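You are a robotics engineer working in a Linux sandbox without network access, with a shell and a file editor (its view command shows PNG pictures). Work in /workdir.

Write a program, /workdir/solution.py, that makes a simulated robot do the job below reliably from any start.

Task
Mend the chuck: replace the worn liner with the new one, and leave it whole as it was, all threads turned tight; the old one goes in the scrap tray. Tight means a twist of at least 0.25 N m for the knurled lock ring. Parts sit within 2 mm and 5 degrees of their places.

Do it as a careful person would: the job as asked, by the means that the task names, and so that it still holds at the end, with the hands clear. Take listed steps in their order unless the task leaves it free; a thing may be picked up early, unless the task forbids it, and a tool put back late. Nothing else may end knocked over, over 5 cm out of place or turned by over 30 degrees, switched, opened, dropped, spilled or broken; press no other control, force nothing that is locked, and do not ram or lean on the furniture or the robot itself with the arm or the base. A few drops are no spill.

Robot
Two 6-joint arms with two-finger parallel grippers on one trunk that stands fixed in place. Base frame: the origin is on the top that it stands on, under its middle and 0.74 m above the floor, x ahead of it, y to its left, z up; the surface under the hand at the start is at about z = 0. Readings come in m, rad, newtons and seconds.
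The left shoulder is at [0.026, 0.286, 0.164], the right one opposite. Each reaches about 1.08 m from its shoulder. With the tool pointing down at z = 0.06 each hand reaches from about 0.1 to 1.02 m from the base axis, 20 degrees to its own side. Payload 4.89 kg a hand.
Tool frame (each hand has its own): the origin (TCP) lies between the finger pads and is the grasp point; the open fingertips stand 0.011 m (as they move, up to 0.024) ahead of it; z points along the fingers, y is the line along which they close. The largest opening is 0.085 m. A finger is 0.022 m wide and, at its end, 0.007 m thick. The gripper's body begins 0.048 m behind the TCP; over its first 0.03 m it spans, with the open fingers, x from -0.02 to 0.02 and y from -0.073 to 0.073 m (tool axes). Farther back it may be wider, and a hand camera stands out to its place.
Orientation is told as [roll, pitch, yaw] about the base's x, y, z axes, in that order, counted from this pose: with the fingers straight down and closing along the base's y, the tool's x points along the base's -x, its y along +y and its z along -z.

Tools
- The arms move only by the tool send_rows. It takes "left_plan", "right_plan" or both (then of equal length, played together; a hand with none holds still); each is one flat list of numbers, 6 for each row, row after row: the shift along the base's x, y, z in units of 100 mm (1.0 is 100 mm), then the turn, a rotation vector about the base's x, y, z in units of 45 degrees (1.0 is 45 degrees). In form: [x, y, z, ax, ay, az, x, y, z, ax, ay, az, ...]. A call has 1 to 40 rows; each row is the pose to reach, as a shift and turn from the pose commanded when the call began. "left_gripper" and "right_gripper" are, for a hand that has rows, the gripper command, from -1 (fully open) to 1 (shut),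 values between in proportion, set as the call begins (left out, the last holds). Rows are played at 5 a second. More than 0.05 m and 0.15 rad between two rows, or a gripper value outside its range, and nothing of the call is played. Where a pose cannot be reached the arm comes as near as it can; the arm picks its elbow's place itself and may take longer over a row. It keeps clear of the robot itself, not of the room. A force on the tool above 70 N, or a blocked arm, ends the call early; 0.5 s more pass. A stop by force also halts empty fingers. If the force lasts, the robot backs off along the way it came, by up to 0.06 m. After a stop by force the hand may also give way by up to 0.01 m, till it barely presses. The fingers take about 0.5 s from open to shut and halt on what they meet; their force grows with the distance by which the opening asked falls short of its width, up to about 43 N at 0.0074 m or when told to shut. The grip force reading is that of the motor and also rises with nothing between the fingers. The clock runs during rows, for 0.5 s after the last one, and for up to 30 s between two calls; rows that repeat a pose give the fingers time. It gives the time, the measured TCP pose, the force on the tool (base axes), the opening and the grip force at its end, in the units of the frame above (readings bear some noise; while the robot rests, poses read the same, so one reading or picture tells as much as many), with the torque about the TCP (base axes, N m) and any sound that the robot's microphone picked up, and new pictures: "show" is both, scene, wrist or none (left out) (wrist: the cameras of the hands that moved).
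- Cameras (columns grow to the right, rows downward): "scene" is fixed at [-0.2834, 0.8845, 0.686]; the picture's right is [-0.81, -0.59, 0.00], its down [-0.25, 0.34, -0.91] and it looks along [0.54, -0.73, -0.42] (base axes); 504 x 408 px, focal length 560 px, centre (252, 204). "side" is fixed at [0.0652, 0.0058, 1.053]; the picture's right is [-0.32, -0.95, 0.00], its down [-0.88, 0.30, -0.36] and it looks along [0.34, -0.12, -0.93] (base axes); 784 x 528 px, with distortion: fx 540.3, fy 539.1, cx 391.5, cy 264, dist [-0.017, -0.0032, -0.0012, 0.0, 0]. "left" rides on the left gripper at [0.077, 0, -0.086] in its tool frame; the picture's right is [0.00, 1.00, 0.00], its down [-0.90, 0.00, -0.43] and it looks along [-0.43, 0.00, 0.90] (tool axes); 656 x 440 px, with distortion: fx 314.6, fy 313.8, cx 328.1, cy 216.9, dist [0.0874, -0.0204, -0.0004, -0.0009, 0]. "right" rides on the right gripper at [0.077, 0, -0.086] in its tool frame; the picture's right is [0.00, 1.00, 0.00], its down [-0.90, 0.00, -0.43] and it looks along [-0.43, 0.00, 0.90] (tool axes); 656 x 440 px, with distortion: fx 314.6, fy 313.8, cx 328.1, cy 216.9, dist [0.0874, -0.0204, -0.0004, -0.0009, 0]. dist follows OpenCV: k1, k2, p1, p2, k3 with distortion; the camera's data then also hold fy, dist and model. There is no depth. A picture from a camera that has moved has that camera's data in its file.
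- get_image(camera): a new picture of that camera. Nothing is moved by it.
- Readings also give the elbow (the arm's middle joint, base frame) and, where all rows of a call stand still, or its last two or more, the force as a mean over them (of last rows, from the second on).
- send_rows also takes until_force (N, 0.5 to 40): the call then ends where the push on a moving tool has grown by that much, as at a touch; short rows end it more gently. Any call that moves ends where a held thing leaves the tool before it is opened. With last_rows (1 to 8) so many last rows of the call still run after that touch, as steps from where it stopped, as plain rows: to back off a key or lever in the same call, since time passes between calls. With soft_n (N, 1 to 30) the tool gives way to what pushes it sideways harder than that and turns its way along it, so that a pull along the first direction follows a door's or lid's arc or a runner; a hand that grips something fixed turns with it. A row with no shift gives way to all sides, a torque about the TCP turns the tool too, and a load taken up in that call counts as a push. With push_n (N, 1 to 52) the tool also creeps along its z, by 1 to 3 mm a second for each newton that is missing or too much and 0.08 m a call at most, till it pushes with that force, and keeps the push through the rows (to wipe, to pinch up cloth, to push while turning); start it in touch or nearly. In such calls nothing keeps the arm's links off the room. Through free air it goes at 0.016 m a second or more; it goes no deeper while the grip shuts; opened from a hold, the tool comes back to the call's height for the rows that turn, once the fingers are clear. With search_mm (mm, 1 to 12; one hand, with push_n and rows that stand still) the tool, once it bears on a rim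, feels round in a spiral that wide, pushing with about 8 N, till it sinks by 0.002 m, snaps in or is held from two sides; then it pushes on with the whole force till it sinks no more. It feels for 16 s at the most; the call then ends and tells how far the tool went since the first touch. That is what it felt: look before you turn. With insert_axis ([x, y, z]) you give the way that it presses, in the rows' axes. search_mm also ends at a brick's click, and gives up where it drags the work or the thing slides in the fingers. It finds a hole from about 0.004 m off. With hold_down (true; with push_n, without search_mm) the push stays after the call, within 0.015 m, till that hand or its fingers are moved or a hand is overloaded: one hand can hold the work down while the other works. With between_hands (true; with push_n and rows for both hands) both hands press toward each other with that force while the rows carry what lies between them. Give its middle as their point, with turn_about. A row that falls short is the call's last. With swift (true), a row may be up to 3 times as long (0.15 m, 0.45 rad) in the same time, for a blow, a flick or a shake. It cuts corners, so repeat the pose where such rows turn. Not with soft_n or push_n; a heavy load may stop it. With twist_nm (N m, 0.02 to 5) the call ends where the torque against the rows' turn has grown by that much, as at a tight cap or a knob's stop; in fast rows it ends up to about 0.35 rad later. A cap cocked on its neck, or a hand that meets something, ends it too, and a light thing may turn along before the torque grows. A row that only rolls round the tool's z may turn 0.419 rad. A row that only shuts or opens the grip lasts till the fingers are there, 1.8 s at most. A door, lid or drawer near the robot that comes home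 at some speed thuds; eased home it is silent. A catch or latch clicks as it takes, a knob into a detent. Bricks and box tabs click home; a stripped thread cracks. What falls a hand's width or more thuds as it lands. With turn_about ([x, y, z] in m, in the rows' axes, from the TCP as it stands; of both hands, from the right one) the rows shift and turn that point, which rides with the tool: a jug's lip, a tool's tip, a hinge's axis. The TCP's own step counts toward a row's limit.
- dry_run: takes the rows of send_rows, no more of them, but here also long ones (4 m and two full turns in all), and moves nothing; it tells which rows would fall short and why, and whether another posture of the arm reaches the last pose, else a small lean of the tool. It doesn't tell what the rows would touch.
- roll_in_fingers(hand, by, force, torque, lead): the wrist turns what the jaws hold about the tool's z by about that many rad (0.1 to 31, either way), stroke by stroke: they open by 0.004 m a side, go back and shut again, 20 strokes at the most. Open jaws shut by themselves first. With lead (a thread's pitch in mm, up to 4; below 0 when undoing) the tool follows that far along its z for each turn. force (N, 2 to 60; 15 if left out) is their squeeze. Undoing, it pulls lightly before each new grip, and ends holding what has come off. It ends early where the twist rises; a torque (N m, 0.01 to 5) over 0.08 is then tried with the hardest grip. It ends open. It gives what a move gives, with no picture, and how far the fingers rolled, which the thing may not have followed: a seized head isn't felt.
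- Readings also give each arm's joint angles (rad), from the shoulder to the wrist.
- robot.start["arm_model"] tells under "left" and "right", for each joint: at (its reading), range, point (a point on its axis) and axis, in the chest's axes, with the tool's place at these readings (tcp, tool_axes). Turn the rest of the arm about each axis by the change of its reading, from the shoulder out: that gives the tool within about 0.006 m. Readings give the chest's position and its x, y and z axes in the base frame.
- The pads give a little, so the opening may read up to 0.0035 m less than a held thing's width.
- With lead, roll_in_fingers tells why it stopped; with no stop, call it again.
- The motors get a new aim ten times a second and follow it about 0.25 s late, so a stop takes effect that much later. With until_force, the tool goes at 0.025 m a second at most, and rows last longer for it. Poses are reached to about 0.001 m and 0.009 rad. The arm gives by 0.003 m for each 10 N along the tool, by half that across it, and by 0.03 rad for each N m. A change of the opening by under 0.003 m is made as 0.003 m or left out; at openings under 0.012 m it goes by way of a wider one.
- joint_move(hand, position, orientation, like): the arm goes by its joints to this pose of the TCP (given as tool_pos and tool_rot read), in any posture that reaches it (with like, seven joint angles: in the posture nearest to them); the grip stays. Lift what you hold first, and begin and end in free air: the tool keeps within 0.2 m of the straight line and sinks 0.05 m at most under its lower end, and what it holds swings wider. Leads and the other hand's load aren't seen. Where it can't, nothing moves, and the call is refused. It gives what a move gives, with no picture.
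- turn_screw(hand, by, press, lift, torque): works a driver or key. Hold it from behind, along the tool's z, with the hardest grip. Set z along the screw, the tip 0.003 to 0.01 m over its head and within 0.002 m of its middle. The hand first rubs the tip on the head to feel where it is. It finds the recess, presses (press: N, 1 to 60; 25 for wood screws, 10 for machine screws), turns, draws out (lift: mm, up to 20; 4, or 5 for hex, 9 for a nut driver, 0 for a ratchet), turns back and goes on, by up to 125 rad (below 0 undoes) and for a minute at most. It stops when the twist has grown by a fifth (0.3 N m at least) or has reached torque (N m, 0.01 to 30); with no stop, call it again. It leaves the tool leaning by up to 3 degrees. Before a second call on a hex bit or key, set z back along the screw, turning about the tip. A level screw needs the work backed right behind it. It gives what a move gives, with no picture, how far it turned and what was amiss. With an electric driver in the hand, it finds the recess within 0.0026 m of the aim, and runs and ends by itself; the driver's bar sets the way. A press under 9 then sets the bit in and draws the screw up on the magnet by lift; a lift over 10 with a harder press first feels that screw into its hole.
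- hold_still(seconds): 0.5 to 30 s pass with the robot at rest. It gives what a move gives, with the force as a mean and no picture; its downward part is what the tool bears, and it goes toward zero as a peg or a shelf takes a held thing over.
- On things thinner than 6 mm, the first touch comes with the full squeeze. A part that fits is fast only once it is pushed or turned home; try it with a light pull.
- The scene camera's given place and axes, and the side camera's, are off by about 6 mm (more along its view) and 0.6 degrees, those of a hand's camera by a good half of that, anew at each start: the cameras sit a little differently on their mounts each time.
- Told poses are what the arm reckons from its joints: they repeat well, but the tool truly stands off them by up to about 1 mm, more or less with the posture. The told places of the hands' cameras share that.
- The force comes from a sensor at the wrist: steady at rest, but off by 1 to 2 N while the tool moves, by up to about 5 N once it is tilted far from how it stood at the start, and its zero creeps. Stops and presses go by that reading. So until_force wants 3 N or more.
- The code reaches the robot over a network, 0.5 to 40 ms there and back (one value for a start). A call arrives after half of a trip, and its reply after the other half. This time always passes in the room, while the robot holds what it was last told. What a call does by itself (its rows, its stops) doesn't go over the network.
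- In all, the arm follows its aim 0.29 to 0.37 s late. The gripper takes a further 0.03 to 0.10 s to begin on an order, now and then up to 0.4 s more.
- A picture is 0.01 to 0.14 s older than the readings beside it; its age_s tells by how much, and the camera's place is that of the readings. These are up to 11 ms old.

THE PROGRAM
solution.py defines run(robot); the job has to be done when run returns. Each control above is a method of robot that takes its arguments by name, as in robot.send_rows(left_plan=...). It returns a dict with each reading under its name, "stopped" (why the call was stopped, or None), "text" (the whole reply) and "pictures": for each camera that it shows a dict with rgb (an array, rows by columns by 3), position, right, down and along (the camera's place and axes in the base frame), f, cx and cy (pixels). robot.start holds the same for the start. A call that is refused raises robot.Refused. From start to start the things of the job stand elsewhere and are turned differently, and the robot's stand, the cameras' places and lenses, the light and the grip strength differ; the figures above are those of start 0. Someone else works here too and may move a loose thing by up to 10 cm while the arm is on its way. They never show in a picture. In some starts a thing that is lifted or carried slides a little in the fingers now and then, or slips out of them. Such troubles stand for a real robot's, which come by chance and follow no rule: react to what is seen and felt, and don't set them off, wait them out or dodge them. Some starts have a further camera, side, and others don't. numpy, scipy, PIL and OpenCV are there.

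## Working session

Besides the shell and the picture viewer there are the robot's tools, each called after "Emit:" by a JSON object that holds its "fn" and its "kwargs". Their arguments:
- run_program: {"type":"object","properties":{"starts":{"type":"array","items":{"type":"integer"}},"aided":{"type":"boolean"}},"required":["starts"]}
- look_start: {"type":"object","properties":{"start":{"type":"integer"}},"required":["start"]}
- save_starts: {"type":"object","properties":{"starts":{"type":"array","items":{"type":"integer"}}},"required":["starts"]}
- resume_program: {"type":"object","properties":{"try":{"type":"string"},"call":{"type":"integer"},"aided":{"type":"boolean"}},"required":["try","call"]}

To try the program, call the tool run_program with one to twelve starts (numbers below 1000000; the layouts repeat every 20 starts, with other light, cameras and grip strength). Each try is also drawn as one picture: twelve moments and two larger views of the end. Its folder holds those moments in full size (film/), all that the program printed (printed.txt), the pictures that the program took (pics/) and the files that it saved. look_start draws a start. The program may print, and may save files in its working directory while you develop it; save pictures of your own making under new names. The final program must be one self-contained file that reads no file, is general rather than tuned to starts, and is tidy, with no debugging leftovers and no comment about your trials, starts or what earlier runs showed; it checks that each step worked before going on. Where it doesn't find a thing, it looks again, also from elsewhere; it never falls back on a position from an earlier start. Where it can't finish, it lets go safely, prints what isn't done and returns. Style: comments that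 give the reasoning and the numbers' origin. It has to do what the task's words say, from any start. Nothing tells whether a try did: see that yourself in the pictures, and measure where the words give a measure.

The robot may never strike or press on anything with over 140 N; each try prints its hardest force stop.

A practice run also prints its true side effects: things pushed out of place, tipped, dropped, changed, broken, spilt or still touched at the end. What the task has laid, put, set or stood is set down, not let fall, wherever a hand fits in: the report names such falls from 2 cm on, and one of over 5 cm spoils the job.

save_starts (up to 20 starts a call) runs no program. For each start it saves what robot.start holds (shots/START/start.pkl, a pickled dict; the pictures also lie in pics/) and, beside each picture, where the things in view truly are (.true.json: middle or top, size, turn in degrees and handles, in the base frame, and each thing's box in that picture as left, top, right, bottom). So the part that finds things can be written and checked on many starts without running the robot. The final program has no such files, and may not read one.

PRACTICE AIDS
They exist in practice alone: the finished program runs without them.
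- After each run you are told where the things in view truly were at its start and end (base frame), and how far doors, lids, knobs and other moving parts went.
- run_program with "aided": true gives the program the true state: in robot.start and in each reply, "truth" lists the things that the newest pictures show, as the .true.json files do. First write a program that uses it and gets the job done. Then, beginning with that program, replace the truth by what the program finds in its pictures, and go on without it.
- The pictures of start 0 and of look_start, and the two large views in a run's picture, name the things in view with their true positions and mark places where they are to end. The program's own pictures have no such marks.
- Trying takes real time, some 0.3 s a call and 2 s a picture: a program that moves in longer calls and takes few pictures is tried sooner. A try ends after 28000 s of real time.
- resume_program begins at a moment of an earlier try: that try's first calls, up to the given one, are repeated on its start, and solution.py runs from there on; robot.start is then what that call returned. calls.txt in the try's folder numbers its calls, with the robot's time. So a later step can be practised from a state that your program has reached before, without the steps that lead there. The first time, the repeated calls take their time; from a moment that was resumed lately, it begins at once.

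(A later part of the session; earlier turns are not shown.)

View /workdir/m_side.png

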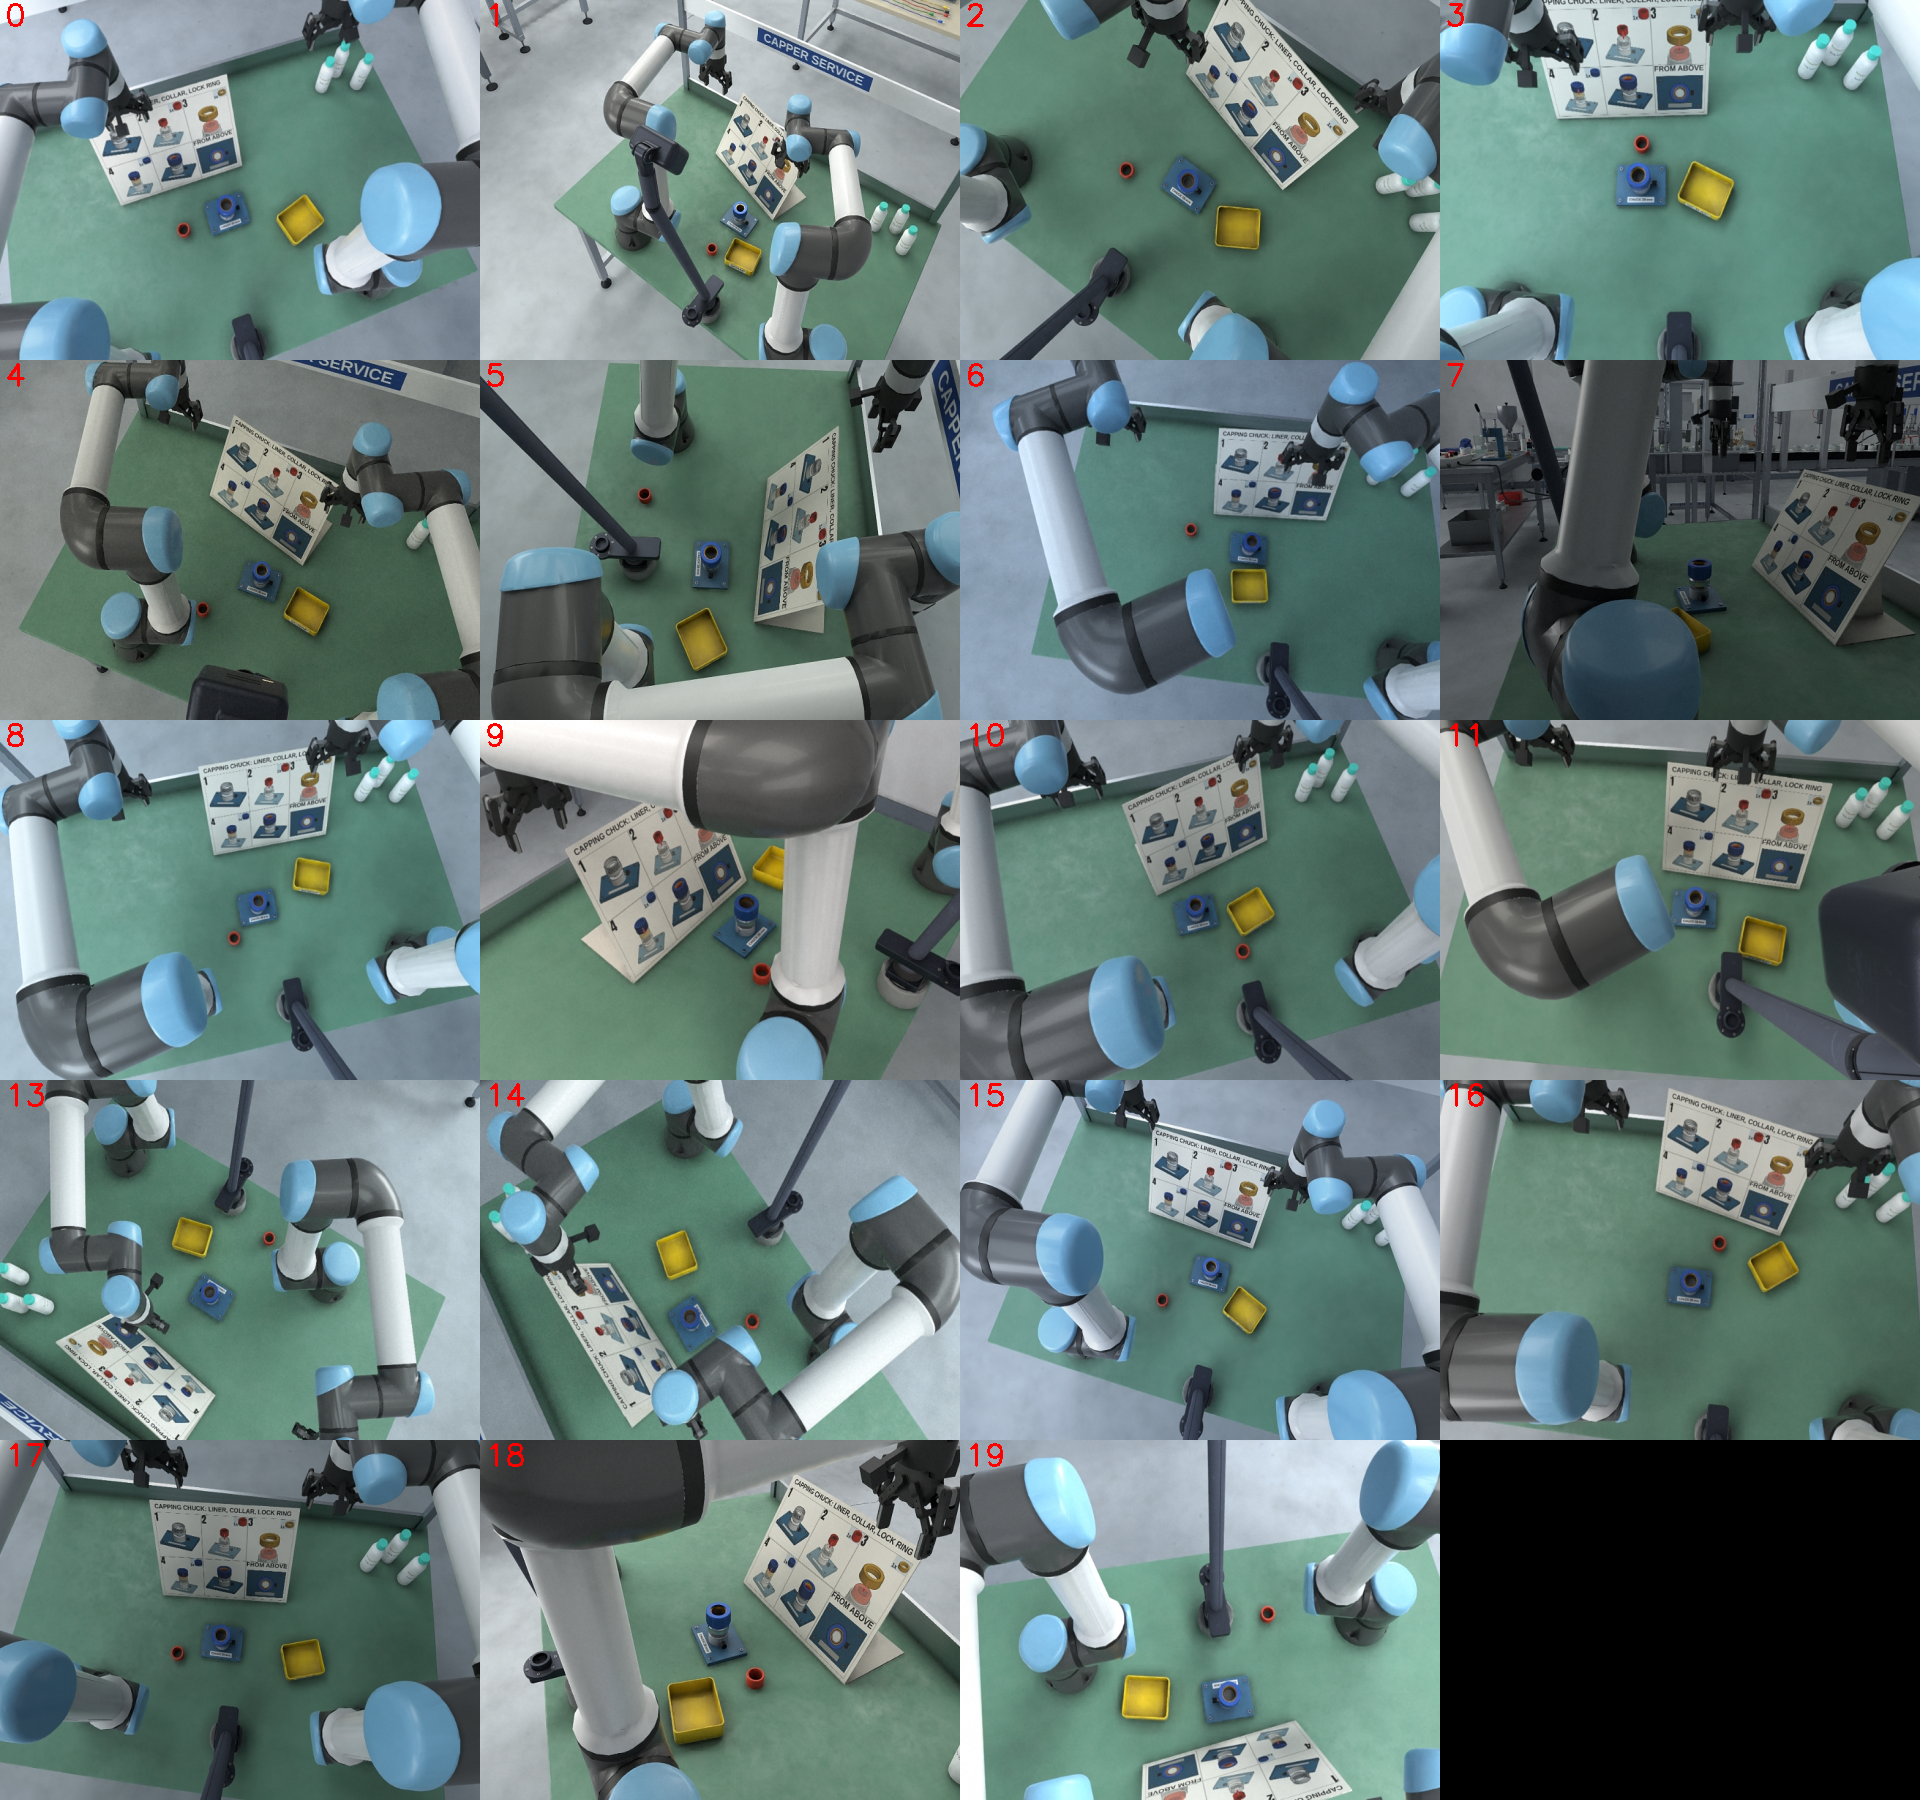

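View /workdir/m_scene.png

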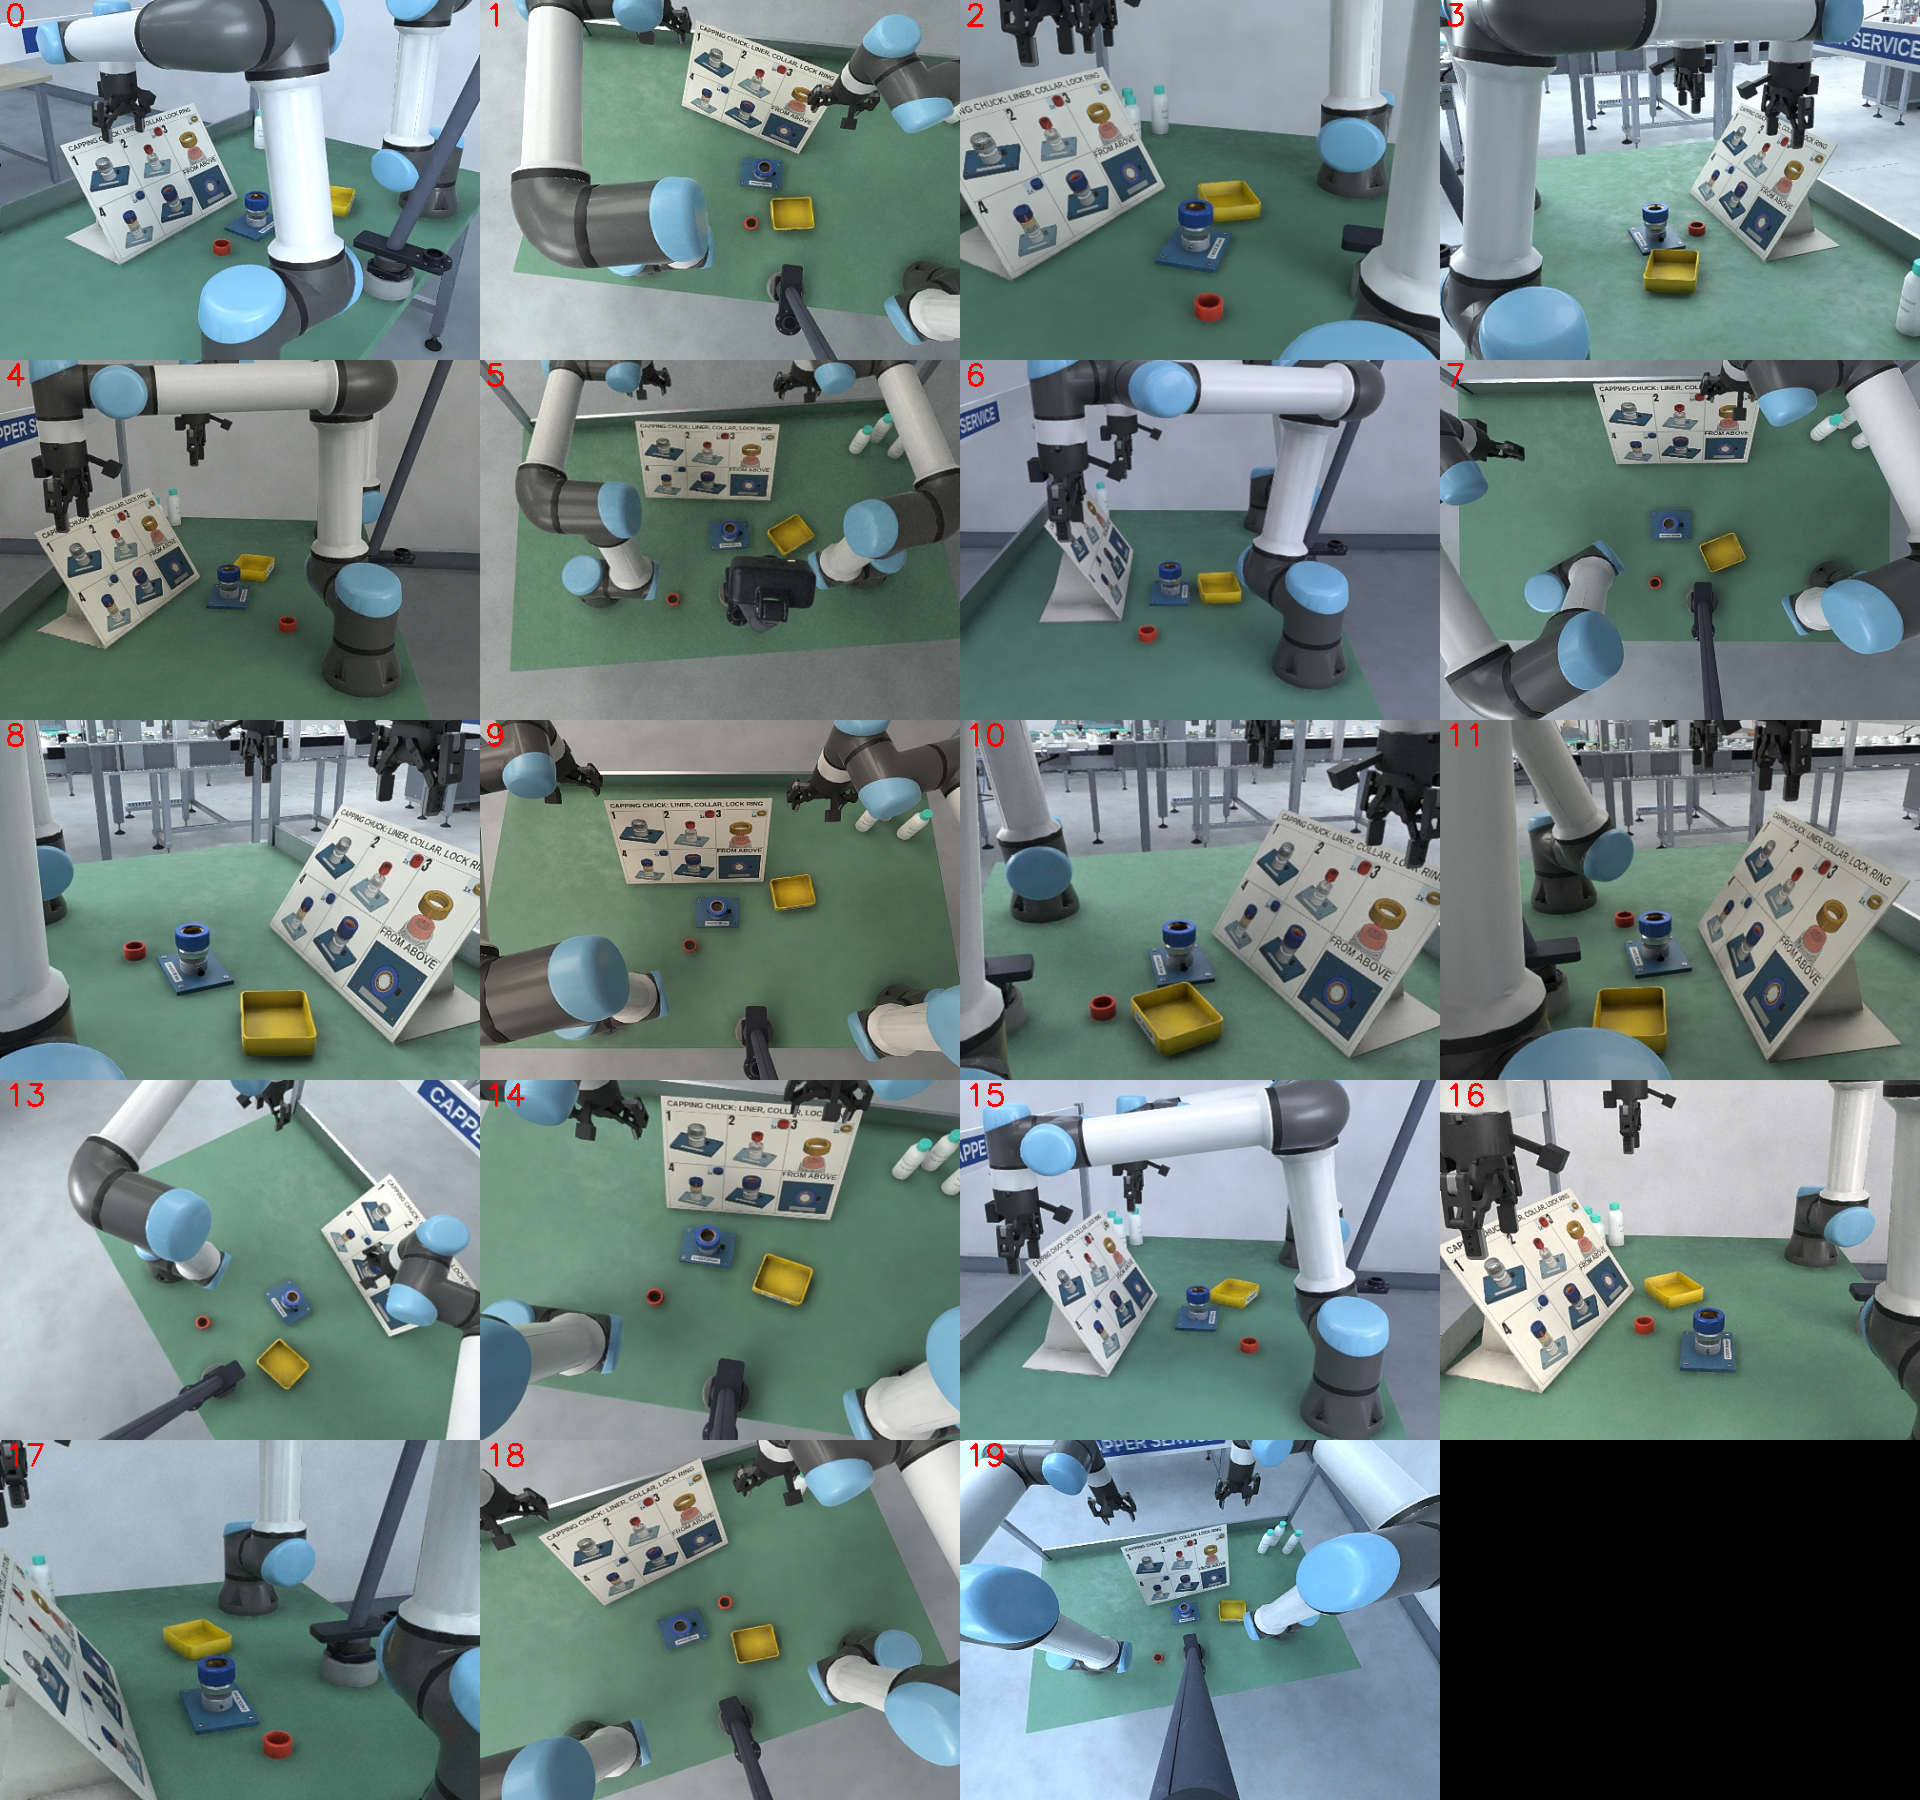

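```bash
cd /workdir; cat > lib0.py <<'E'
import numpy as np, cv2, pickle
from scipy.spatial.transform import Rotation as Rot
R0=np.diag([-1.,1.,-1.])
def rmat(rpy): return Rot.from_euler('xyz',rpy).as_matrix()@R0
class Bot:
    def __init__(s,robot):
        s.r=robot; s.last=robot.start; s.n=0
        s.p={h:np.array(s.last[h+'_tool_pos']) for h in('left','right')}
        s.R={h:rmat(s.last[h+'_tool_rot']) for h in('left','right')}
    def sync(s,h):
        s.p[h]=np.array(s.last[h+'_tool_pos']); s.R[h]=rmat(s.last[h+'_tool_rot'])
    def rep(s,h,tag=''):
        l=s.last
        print(tag,'t',l['t'],h,l[h+'_tool_pos'],l[h+'_tool_rot'],'F',l[h+'_contact_force'],'T',l[h+'_torque'],'w',l[h+'_gripper_width'],l[h+'_grasp_force'],'stop',l['stopped'])
    def rows(s,h,p,R,step=0.04,astep=0.13):
        d=np.array(p)-s.p[h]; rv=Rot.from_matrix(R@s.R[h].T).as_rotvec()
        n=max(1,int(np.ceil(max(np.linalg.norm(d)/step,np.linalg.norm(rv)/astep))))
        return [list(d*k/n/0.1)+list(rv*k/n/(np.pi/4)) for k in range(1,n+1)]
    def go(s,h,p,rpy=None,grip=None,step=0.04,hold=1,**kw):
        R=s.R[h] if rpy is None else rmat(rpy)
        rows=s.rows(h,p,R,step); rows+= [rows[-1]]*hold
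        a={h+'_plan':[float(x) for r in rows for x in r]}
        if grip is not None: a[h+'_gripper']=grip
        s.last=s.r.send_rows(**a,**kw)
        if s.last['stopped'] or kw: s.sync(h)
        else: s.p[h]=np.array(p,float); s.R[h]=R
        s.rep(h,'go'); return s.last
    def grip(s,h,w,n=4):
        g=float(np.clip(1-2*w/0.085,-1,1))
        s.last=s.r.send_rows(**{h+'_plan':[0.]*6*n,h+'_gripper':g}); s.rep(h,'grip')
    def pic(s,c,name=None):
        o=s.r.get_image(camera=c); p=o['pictures'][c]
        s.n+=1
        pickle.dump({'pic':p,'truth':o.get('truth'),'state':{k:v for k,v in s.last.items() if k not in('pictures',)}},open(f'p{s.n:02d}_{name or c}.pkl','wb'))
        return p
def truth(o,name):
    t=o['truth']
    t=t['things'] if isinstance(t,dict) else t
    return [x for x in t if x['name']==name]
E
cat > e1.py <<'E'
def run(robot):
    b=Bot(robot)
    print(robot.start['truth'])
    c=np.array(truth(robot.start,'knurled lock ring')[0]['centre'])
    h='left'
    b.go(h,b.p[h]+[0,0,0.08])
    b.go(h,[0.36,0.05,0.33])
    b.pic(h)
    b.go(h,[0.45,0.15,0.22],[0,-0.6,0])
    b.pic(h)
    b.go(h,[0.45,-0.03,0.22],[0,-0.6,0])
    b.pic(h)
    b.go(h,[0.45,-0.03,0.16],[0,-0.6,0])
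    b.pic(h)
    b.go(h,[c[0],c[1],0.2],[0,0,0])
    b.pic(h)
    b.go(h,[c[0],c[1],0.13],[0,0,0])
    b.pic(h)
    b.go(h,[c[0],c[1],0.08],[0,0,0])
    b.pic(h)
    b.go(h,[c[0],c[1],0.14],[0,0,0])
    b.go(h,[c[0]+0.07,c[1],0.14],[0,0,0])
    b.pic(h)
    b.go(h,[c[0]-0.05,c[1],0.14],[0,0,0])
    b.go(h,[c[0]-0.06,c[1],0.08],[0,-0.7,0])
    b.pic(h)
    b.go(h,[c[0]-0.06,c[1],0.2],[0,0,0])
    b.go(h,[0.352,0.097,0.2],[0,0,0])
    b.go(h,[0.352,0.097,0.06],[0,0,0])
    b.pic(h)
    print(b.last['text'])
E
cat lib0.py e1.py > solution.py
```

```text
(no output)
```

Emit:
{"fn": "run_program", "kwargs": {"starts": [0], "aided": true}}

```text
start 0: the program ran to its end; ended at 25 s after 25 calls; force stops 0; side effects: none; picture: runs/002_start0/film.png
truly, at the start (base frame, m): new liner middle [0.352, 0.097, 0.012], turned -57.0 degrees; brass collar middle [0.36, -0.05, 0.079], turned -90.0 degrees; knurled lock ring middle [0.36, -0.05, 0.075], turned -90.0 degrees; worn liner middle [0.36, -0.05, 0.07], turned -90.0 degrees; scrap tray top [0.263, -0.264, 0.004], turned -73.0 degrees; leaflet middle [0.586, 0.064, 0.133], turned -90.0 degrees; lotion bottle middle [0.67, -0.52, 0.072], turned -110.0 degrees; lotion bottle middle [0.71, -0.595, 0.072], turned -96.0 degrees; lotion bottle middle [0.64, -0.65, 0.072], turned -82.0 degrees
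truly, at the end (base frame, m): new liner middle [0.352, 0.097, 0.012], turned -57.0 degrees; brass collar middle [0.36, -0.05, 0.079], turned -90.0 degrees; knurled lock ring middle [0.36, -0.05, 0.075], turned -90.0 degrees; worn liner middle [0.36, -0.05, 0.07], turned -90.0 degrees; scrap tray top [0.263, -0.264, 0.004], turned -73.0 degrees; leaflet middle [0.586, 0.064, 0.133], turned -90.0 degrees; lotion bottle middle [0.67, -0.52, 0.072], turned -110.0 degrees; lotion bottle middle [0.71, -0.595, 0.072], turned -96.0 degrees; lotion bottle middle [0.64, -0.65, 0.072], turned -82.0 degrees; scrap tray middle [0.263, -0.264, 0.018], turned -73.0 degrees
 t 3.8 left [0.3599, 0.0504, 0.33] [0.0, 0.0, 0.0] F [0.8, 0.2, 0.4] T [-0.03, 0.11, -0.01] w 0.0852 0.1 stop None
go t 5.7 left [0.4498, 0.15, 0.2195] [0.0, -0.599, 0.0] F [0.5, -1.1, 0.2] T [0.13, 0.09, 0.11] w 0.0852 0.1 stop None
go t 7.6 left [0.4496, -0.0301, 0.2198] [0.0, -0.6, 0.0] F [0.1, -0.1, -0.2] T [0.01, 0.05, 0.03] w 0.0852 0.2 stop None
go t 8.9 left [0.4497, -0.0301, 0.16] [0.0, -0.6, 0.0] F [0.0, -0.3, 0.1] T [0.04, 0.07, 0.04] w 0.0852 0.1 stop None
go t 10.8 left [0.3602, -0.0501, 0.2001] [-0.004, 0.0, -0.004] F [-0.1, -0.2, 0.0] T [0.03, -0.02, -0.02] w 0.0852 0.0 stop None
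go t 12.1 left [0.3599, -0.0494, 0.13] [-0.002, 0.002, -0.004] F [-0.2, -0.3, 0.9] T [0.05, -0.03, 0.0] w 0.0852 0.0 stop None
go t 13.4 left [0.3602, -0.0501, 0.0801] [-0.002, 0.002, -0.004] F [0.2, 0.0, 0.4] T [0.01, 0.02, -0.02] w 0.0852 0.1 stop None
go t 14.7 left [0.3602, -0.05, 0.1403] [-0.004, 0.002, -0.004] F [0.1, 0.2, -0.5] T [-0.03, 0.04, -0.02] w 0.0852 0.0 stop None
go t 16.0 left [0.4302, -0.0501, 0.1402] [-0.002, 0.002, -0.002] F [-0.6, 0.0, 0.0] T [-0.02, -0.07, -0.01] w 0.0852 0.1 stop None
go t 17.5 left [0.3098, -0.0501, 0.14] [-0.004, 0.0, -0.002] F [0.4, 0.0, -0.1] T [0.02, 0.03, -0.02] w 0.0852 0.0 stop None
go t 19.6 left [0.3005, -0.05, 0.08] [0.002, -0.699, -0.002] F [0.1, -0.9, 0.1] T [0.09, 0.05, 0.13] w 0.0852 0.2 stop None
go t 21.7 left [0.3001, -0.0498, 0.2001] [0.002, 0.0, 0.0] F [-0.1, -0.1, -0.3] T [-0.01, 0.0, 0.0] w 0.0852 0.1 stop None
go t 23.4 left [0.3519, 0.0966, 0.1999] [0.0, 0.0, 0.0] F [0.1, 0.3, 0.5] T [-0.06, 0.0, -0.01] w 0.0852 0.0 stop None
go t 25.1 left [0.3524, 0.0968, 0.0602] [0.002, 0.0, 0.0] F [0.2, -0.3, 0.4] T [0.03, 0.03, -0.02] w 0.0852 0.0 stop None
t: 25.1
left_tool_pos: [0.3524, 0.0968, 0.0602]
left_tool_rot: [0.002, 0.0, 0.0]
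left_contact_force: [0.2, -0.3, 0.4]
left_torque: [0.03, 0.03, -0.02]
left_gripper_width: 0.0852
left_grasp_force: 0.0
left_joint angles: [0.524, 0.106, 0.0, 2.276, 2.381, 1.573, 0.524]
left_elbow: [0.096, 0.391, 0.5869]
right_tool_pos: [0.5898, -0.4128, 0.3485]
right_tool_rot: [0.0, -0.002, 0.0]
right_contact_force: [0.3, 0.0, -0.1]
right_torque: [0.0, 0.04, 0.0]
right_gripper_width: 0.0852
right_grasp_force: 0.0
right_joint angles: [-0.243, 0.049, 0.0, 1.517, 1.567, 1.571, -0.243]
right_elbow: [0.0809, -0.4181, 0.5891]
left joints allow a turn about the tool's z of: [3.491, -2.443]
chest position: [0.0, -0.0, 0.164]
chest axes: [[1.0, 0.0, 0.0], [0.0, 1.0, 0.0], [0.0, 0.0, 1.0]]
```

```bash
cd /workdir; ls -R runs/002_start0; head -c 2500 runs/002_start0/printed.txt; cat runs/002_start0/calls.txt | head -20; cat > grid.py <<'E'
import sys,cv2,numpy as np
out=sys.argv[1]; cols=int(sys.argv[2]); ims=[cv2.imread(f) for f in sys.argv[3:]]
H=max(i.shape[0] for i in ims);W=max(i.shape[1] for i in ims)
ims=[cv2.copyMakeBorder(i,0,H-i.shape[0],0,W-i.shape[1],0) for i in ims]
while len(ims)%cols: ims.append(ims[0]*0)
cv2.imwrite(out,np.vstack([np.hstack(ims[i:i+cols]) for i in range(0,len(ims),cols)]))
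E
python3 grid.py g.png 3 runs/002_start0/pics/*left.png
```

```text
runs/002_start0:
calls.txt
film
film.png
p01_left.pkl
p02_left.pkl
p03_left.pkl
p04_left.pkl
p05_left.pkl
p06_left.pkl
p07_left.pkl
p08_left.pkl
p09_left.pkl
p10_left.pkl
pics
printed.txt
solution.py

runs/002_start0/film:
00_0s.png
01_0s.png
02_6s.png
03_6s.png
04_11s.png
05_11s.png
06_16s.png
07_16s.png
08_22s.png
09_22s.png
10_25s.png
11_25s.png

runs/002_start0/pics:
000_left.json
000_left.png
000_right.json
000_right.png
000_scene.json
000_scene.png
000_side.json
000_side.png
003_left.json
003_left.png
006_left.json
006_left.png
008_left.json
008_left.png
010_left.json
010_left.png
013_left.json
013_left.png
015_left.json
015_left.png
017_left.json
017_left.png
021_left.json
021_left.png
024_left.json
024_left.png
029_left.json
029_left.png
[{'name': 'new liner', 'centre': [0.352, 0.097, 0.012], 'size': [0.04, 0.04, 0.024], 'yaw': -57.0, 'tilt': 0, 'foot_top_z': [0.0, 0.024]}, {'name': 'brass collar', 'centre': [0.36, -0.05, 0.079], 'size': [0.049, 0.049, 0.016], 'yaw': -90.0, 'tilt': 0, 'foot_top_z': [0.071, 0.086]}, {'name': 'knurled lock ring', 'centre': [0.36, -0.05, 0.075], 'size': [0.058, 0.058, 0.03], 'yaw': -90.0, 'tilt': 0, 'foot_top_z': [0.06, 0.09]}, {'name': 'worn liner', 'centre': [0.36, -0.05, 0.07], 'size': [0.04, 0.04, 0.024], 'yaw': -90.0, 'tilt': 0, 'foot_top_z': [0.058, 0.082]}, {'name': 'scrap tray', 'top': [0.263, -0.264, 0.004], 'size': [0.104, 0.084], 'yaw': -73.0}, {'name': 'leaflet', 'centre': [0.586, 0.064, 0.133], 'size': [0.42, 0.193, 0.265], 'yaw': -90.0, 'tilt': 0, 'foot_top_z': [0.0, 0.265]}, {'name': 'lotion bottle', 'centre': [0.67, -0.52, 0.072], 'size': [0.046, 0.046, 0.143], 'yaw': -110.0, 'tilt': 0, 'foot_top_z': [0.0, 0.143]}, {'name': 'lotion bottle', 'centre':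 [0.71, -0.595, 0.072], 'size': [0.046, 0.046, 0.143], 'yaw': -96.0, 'tilt': 0, 'foot_top_z': [0.0, 0.143]}, {'name': 'lotion bottle', 'centre': [0.64, -0.65, 0.072], 'size': [0.046, 0.046, 0.143], 'yaw': -82.0, 'tilt': 0, 'foot_top_z': [0.0, 0.143]}]
go t 1.5 left [0.5848, 0.1476, 0.3506] [0.0, 0.0, 0.0] F [0.1, 0.2, -0.4] T [-0.03, 0.04, -0.01] w 0.0852 0.1 stop None
go t 3.8 left [0.3599, 0.0504, 0.33] [0.0, 0.0, 0.0] F [0.8, 0.2, 0.4] T [-0.03, 0.11, -0.01] w 0.0852 0.1 stop None
go t 5.7 left [0.4498, 0.15, 0.2195] [0.0, -0.599, 0.0] F [0.5, -1.1, 0.2] T [0.13, 0.09, 0.11] w 0.0852 0.1 stop None
go t 7.6 left [0.4496, -0.0301, 0.2198] [0.0, -0.6, 0.0] F [0.1, -0.1, -0.2] T [0.01, 0.05, 0.03] w 0.0852 0.2 stop None
go t 8.9 left [0.4497, -0.0301, 0.16] [0.0, -0.6, 0.0] F [0.0, -0.3, 0.1] T [0.04, 0.07, 0.04] w 0.0852 0.1 stop None
go t 10.8 left [0.3602, -0.0501, 0.2001] [-0.004, 0.0, -0.004] F [-0.1, -0.2, 0.0] T [0.03, -0.02, -0.02] w 0.0852 0.0 stop None
go t 12.1 left [0.3599, -0.0494, 0.13] [-0.002, 0.002, -0.004] F [-0.2, -0.3, 0.9] T [0.05, -0.03, 0.0] w 0.0852 0.0 stop None
go t 13.4 left [0.3602, -0.0501, 0.0801] [-0.002, 0.002, -0.004] F [0.2, 0.0, 0.4] T [0.01, 0.02, -0.02] w 0.0852 0.1 stop None
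go t 14.7 left [0.3602, -0.05, 0.1403] [-0.004, 0.002, -0.004] F [0.1, 0.2, -0.5] T [-0.03, 0.04, -0.02] w 0.0852 0.0 stop None
go t 16.0 left [0.4302, -0.0501, 0.1402] [-0.002, 0.002, -0.002] F [-0.6, 0.0, 0.0] T [-0.02, -0.07, -0.01] w 0.0852 0.1 stop None
go t 17.5 left [0.3098, -0.0501, 1 1.5 s send_rows
2 3.8 s send_rows
3 3.8 s get_image
4 5.7 s send_rows
5 5.7 s get_image
6 7.6 s send_rows
7 7.6 s get_image
8 8.9 s send_rows
9 8.9 s get_image
10 10.8 s send_rows
11 10.8 s get_image
12 12.1 s send_rows
13 12.1 s get_image
14 13.4 s send_rows
15 13.4 s get_image
16 14.7 s send_rows
17 16.0 s send_rows
18 16.0 s get_image
19 17.5 s send_rows
20 19.6 s send_rows
```

View /workdir/g.png

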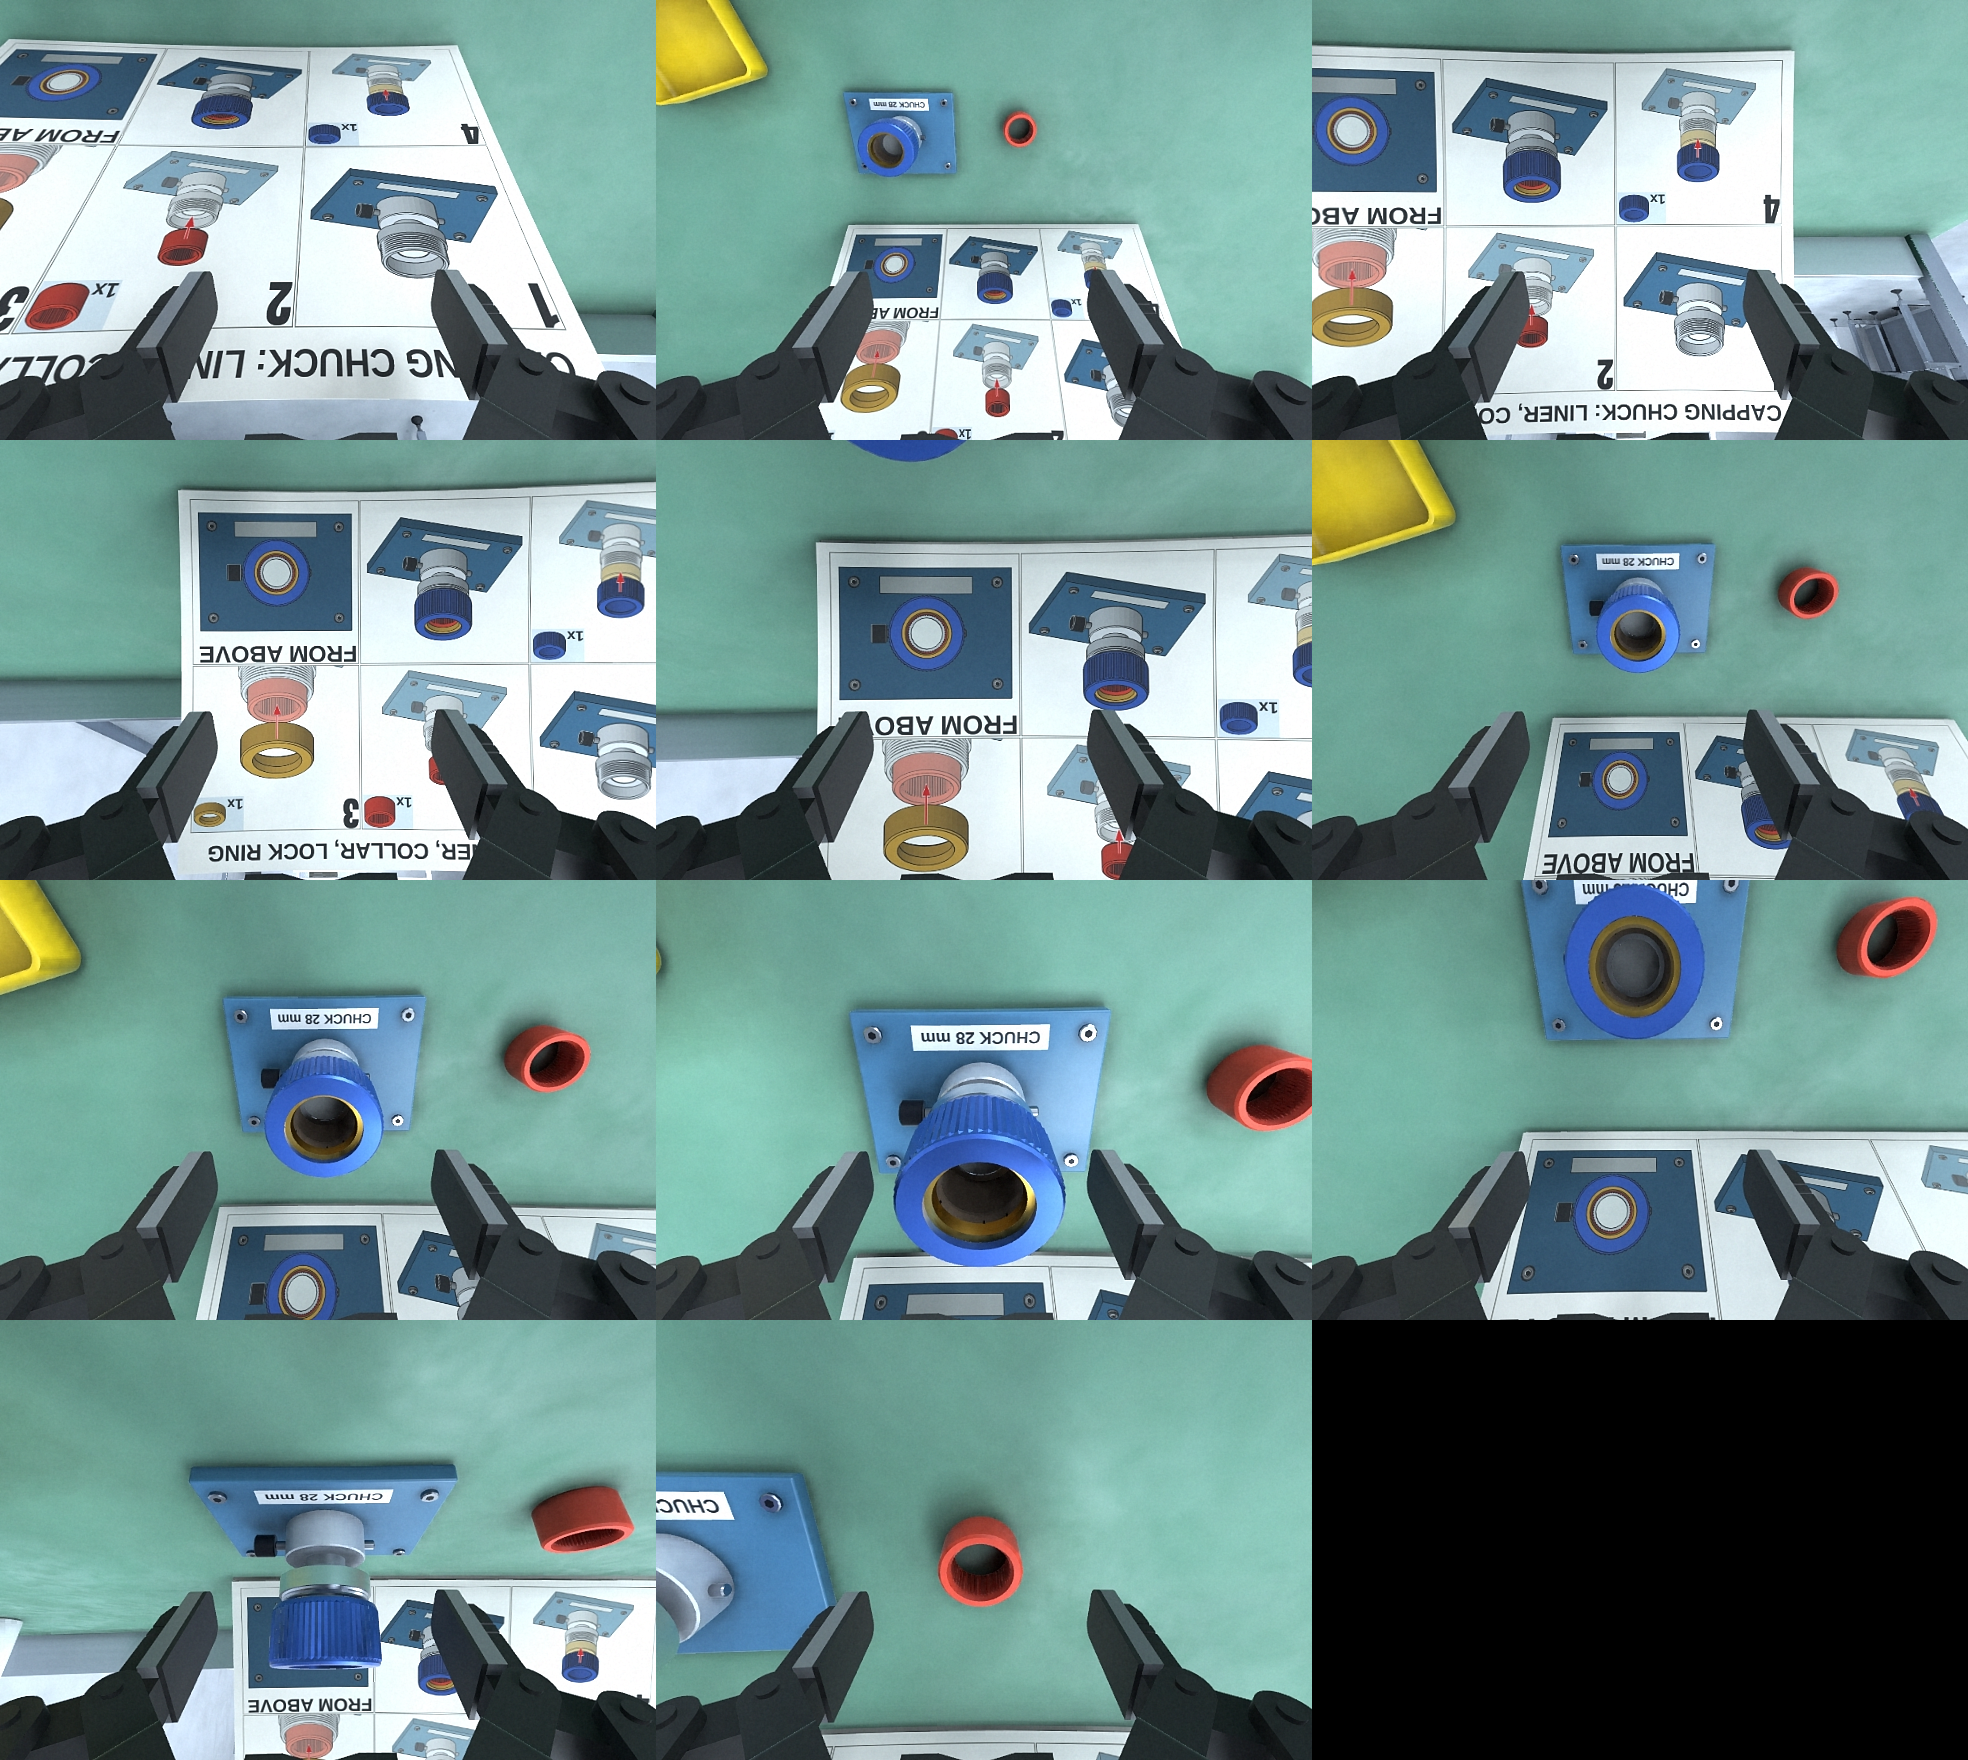

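```bash
cd /workdir; cat > e2.py <<'E'
def run(robot):
    b=Bot(robot)
    c=np.array(truth(robot.start,'knurled lock ring')[0]['centre'])
    h='left'
    b.go(h,b.p[h]+[0,0,0.08])
    b.go(h,[0.36,0.05,0.33])
    b.go(h,[c[0],c[1],0.13],[0,0,0])
    b.go(h,[c[0],c[1],0.081],[0,0,0])
    b.grip(h,0.066)
    for k in range(8):
        b.last=robot.roll_in_fingers(hand=h,by=-3.14,force=40,torque=1.0,lead=-2.0)
        print(b.last['text']); b.sync(h)
        o=robot.get_image(camera=h)
        for n in ('knurled lock ring','brass collar','worn liner'): print(truth(o,n))
        if b.last[h+'_grasp_force']>5: break
E
cat lib0.py e2.py > solution.py
```

```text
(no output)
```

Emit:
{"fn": "run_program", "kwargs": {"starts": [0], "aided": true}}

```text
start 0: the program ran to its end; ended at 159 s after 19 calls; force stops 0; side effects: ck ring is still touched; picture: runs/003_start0/film.png
truly, at the start (base frame, m): new liner middle [0.352, 0.097, 0.012], turned -57.0 degrees; brass collar middle [0.36, -0.05, 0.079], turned -90.0 degrees; knurled lock ring middle [0.36, -0.05, 0.075], turned -90.0 degrees; worn liner middle [0.36, -0.05, 0.07], turned -90.0 degrees; scrap tray top [0.263, -0.264, 0.004], turned -73.0 degrees; leaflet middle [0.586, 0.064, 0.133], turned -90.0 degrees; lotion bottle middle [0.67, -0.52, 0.072], turned -110.0 degrees; lotion bottle middle [0.71, -0.595, 0.072], turned -96.0 degrees; lotion bottle middle [0.64, -0.65, 0.072], turned -82.0 degrees
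truly, at the end (base frame, m): new liner middle [0.352, 0.097, 0.012], turned -57.0 degrees; brass collar middle [0.36, -0.05, 0.079], turned -90.0 degrees; knurled lock ring middle [0.36, -0.05, 0.087], turned 17.0 degrees; worn liner middle [0.36, -0.05, 0.07], turned -90.0 degrees; scrap tray top [0.263, -0.264, 0.004], turned -73.0 degrees; leaflet middle [0.586, 0.064, 0.133], turned -90.0 degrees; scrap tray middle [0.263, -0.264, 0.018], turned -73.0 degrees; lotion bottle middle [0.67, -0.52, 0.072], turned -110.0 degrees; lotion bottle middle [0.71, -0.595, 0.072], turned -96.0 degrees; lotion bottle middle [0.64, -0.65, 0.072], turned -82.0 degrees
]
t: 150.0
left_tool_pos: [0.3602, -0.05, 0.0891]
left_tool_rot: [0.005, 0.016, -0.019]
left_contact_force: [-0.2, -0.3, 0.3]
left_mean force: [-0.15, -0.43, 0.13]
left_torque: [0.06, -0.04, -0.05]
left_gripper_width: 0.072
left_grasp_force: 0.0
left_joint angles: [0.757, 0.314, 0.0, 1.901, 2.201, 1.566, 0.737]
left_elbow: [0.1511, 0.325, 0.5679]
right_tool_pos: [0.5898, -0.4128, 0.3485]
right_tool_rot: [0.0, -0.002, 0.0]
right_contact_force: [-0.3, -0.5, -0.2]
right_mean force: [-0.05, -0.38, -0.27]
right_torque: [0.06, -0.05, 0.0]
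right_gripper_width: 0.0852
right_grasp_force: 0.0
right_joint angles: [-0.243, 0.049, 0.0, 1.517, 1.567, 1.571, -0.243]
right_elbow: [0.082, -0.418, 0.589]
chest position: [0.0, -0.0, 0.164]
chest axes: [[1.0, 0.0, 0.0], [0.0, 1.0, 0.0], [0.0, 0.0, 1.0]]
fingers rolled: -3.142
strokes: 3
[{'name': 'knurled lock ring', 'centre': [0.36, -0.05, 0.081], 'size': [0.058, 0.058, 0.03], 'yaw': -93.0, 'tilt': 0, 'foot_top_z': [0.066, 0.096]}]
[{'name': 'brass collar', 'centre': [0.36, -0.05, 0.079], 'size': [0.049, 0.049, 0.016], 'yaw': -90.0, 'tilt': 0, 'foot_top_z': [0.071, 0.087]}]
[{'name': 'worn liner', 'centre': [0.36, -0.05, 0.07], 'size': [0.04, 0.04, 0.024], 'yaw': -90.0, 'tilt': 0, 'foot_top_z': [0.058, 0.082]}]
t: 158.6
left_tool_pos: [0.3602, -0.0499, 0.0949]
left_tool_rot: [0.012, -0.005, 1.897]
left_contact_force: [0.1, -0.3, -0.3]
left_torque: [0.03, 0.02, -0.01]
left_gripper_width: 0.058
left_grasp_force: 42.6
left_joint angles: [0.757, 0.304, 0.0, 1.899, 2.192, 1.564, 2.655]
left_elbow: [0.1482, 0.328, 0.5701]
right_tool_pos: [0.5898, -0.4128, 0.3485]
right_tool_rot: [0.0, -0.002, 0.0]
right_contact_force: [0.1, -0.4, -0.5]
right_torque: [0.04, 0.01, -0.01]
right_gripper_width: 0.0852
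right_grasp_force: 0.0
right_joint angles: [-0.243, 0.049, 0.0, 1.517, 1.567, 1.571, -0.243]
right_elbow: [0.082, -0.418, 0.589]
chest position: [0.0, -0.0, 0.164]
chest axes: [[1.0, 0.0, 0.0], [0.0, 1.0, 0.0], [0.0, 0.0, 1.0]]
fingers rolled: -1.92
strokes: 2
stopped: it has come off its thread and is still held
[{'name': 'knurled lock ring', 'centre': [0.36, -0.05, 0.087], 'size': [0.058, 0.058, 0.03], 'yaw': 17.0, 'tilt': 1, 'foot_top_z': [0.071, 0.103]}]
[{'name': 'brass collar', 'centre': [0.36, -0.05, 0.079], 'size': [0.049, 0.049, 0.016], 'yaw': -90.0, 'tilt': 0, 'foot_top_z': [0.071, 0.087]}]
[{'name': 'worn liner', 'centre': [0.36, -0.05, 0.07], 'size': [0.04, 0.04, 0.024], 'yaw': -90.0, 'tilt': 0, 'foot_top_z': [0.058, 0.082]}]
```

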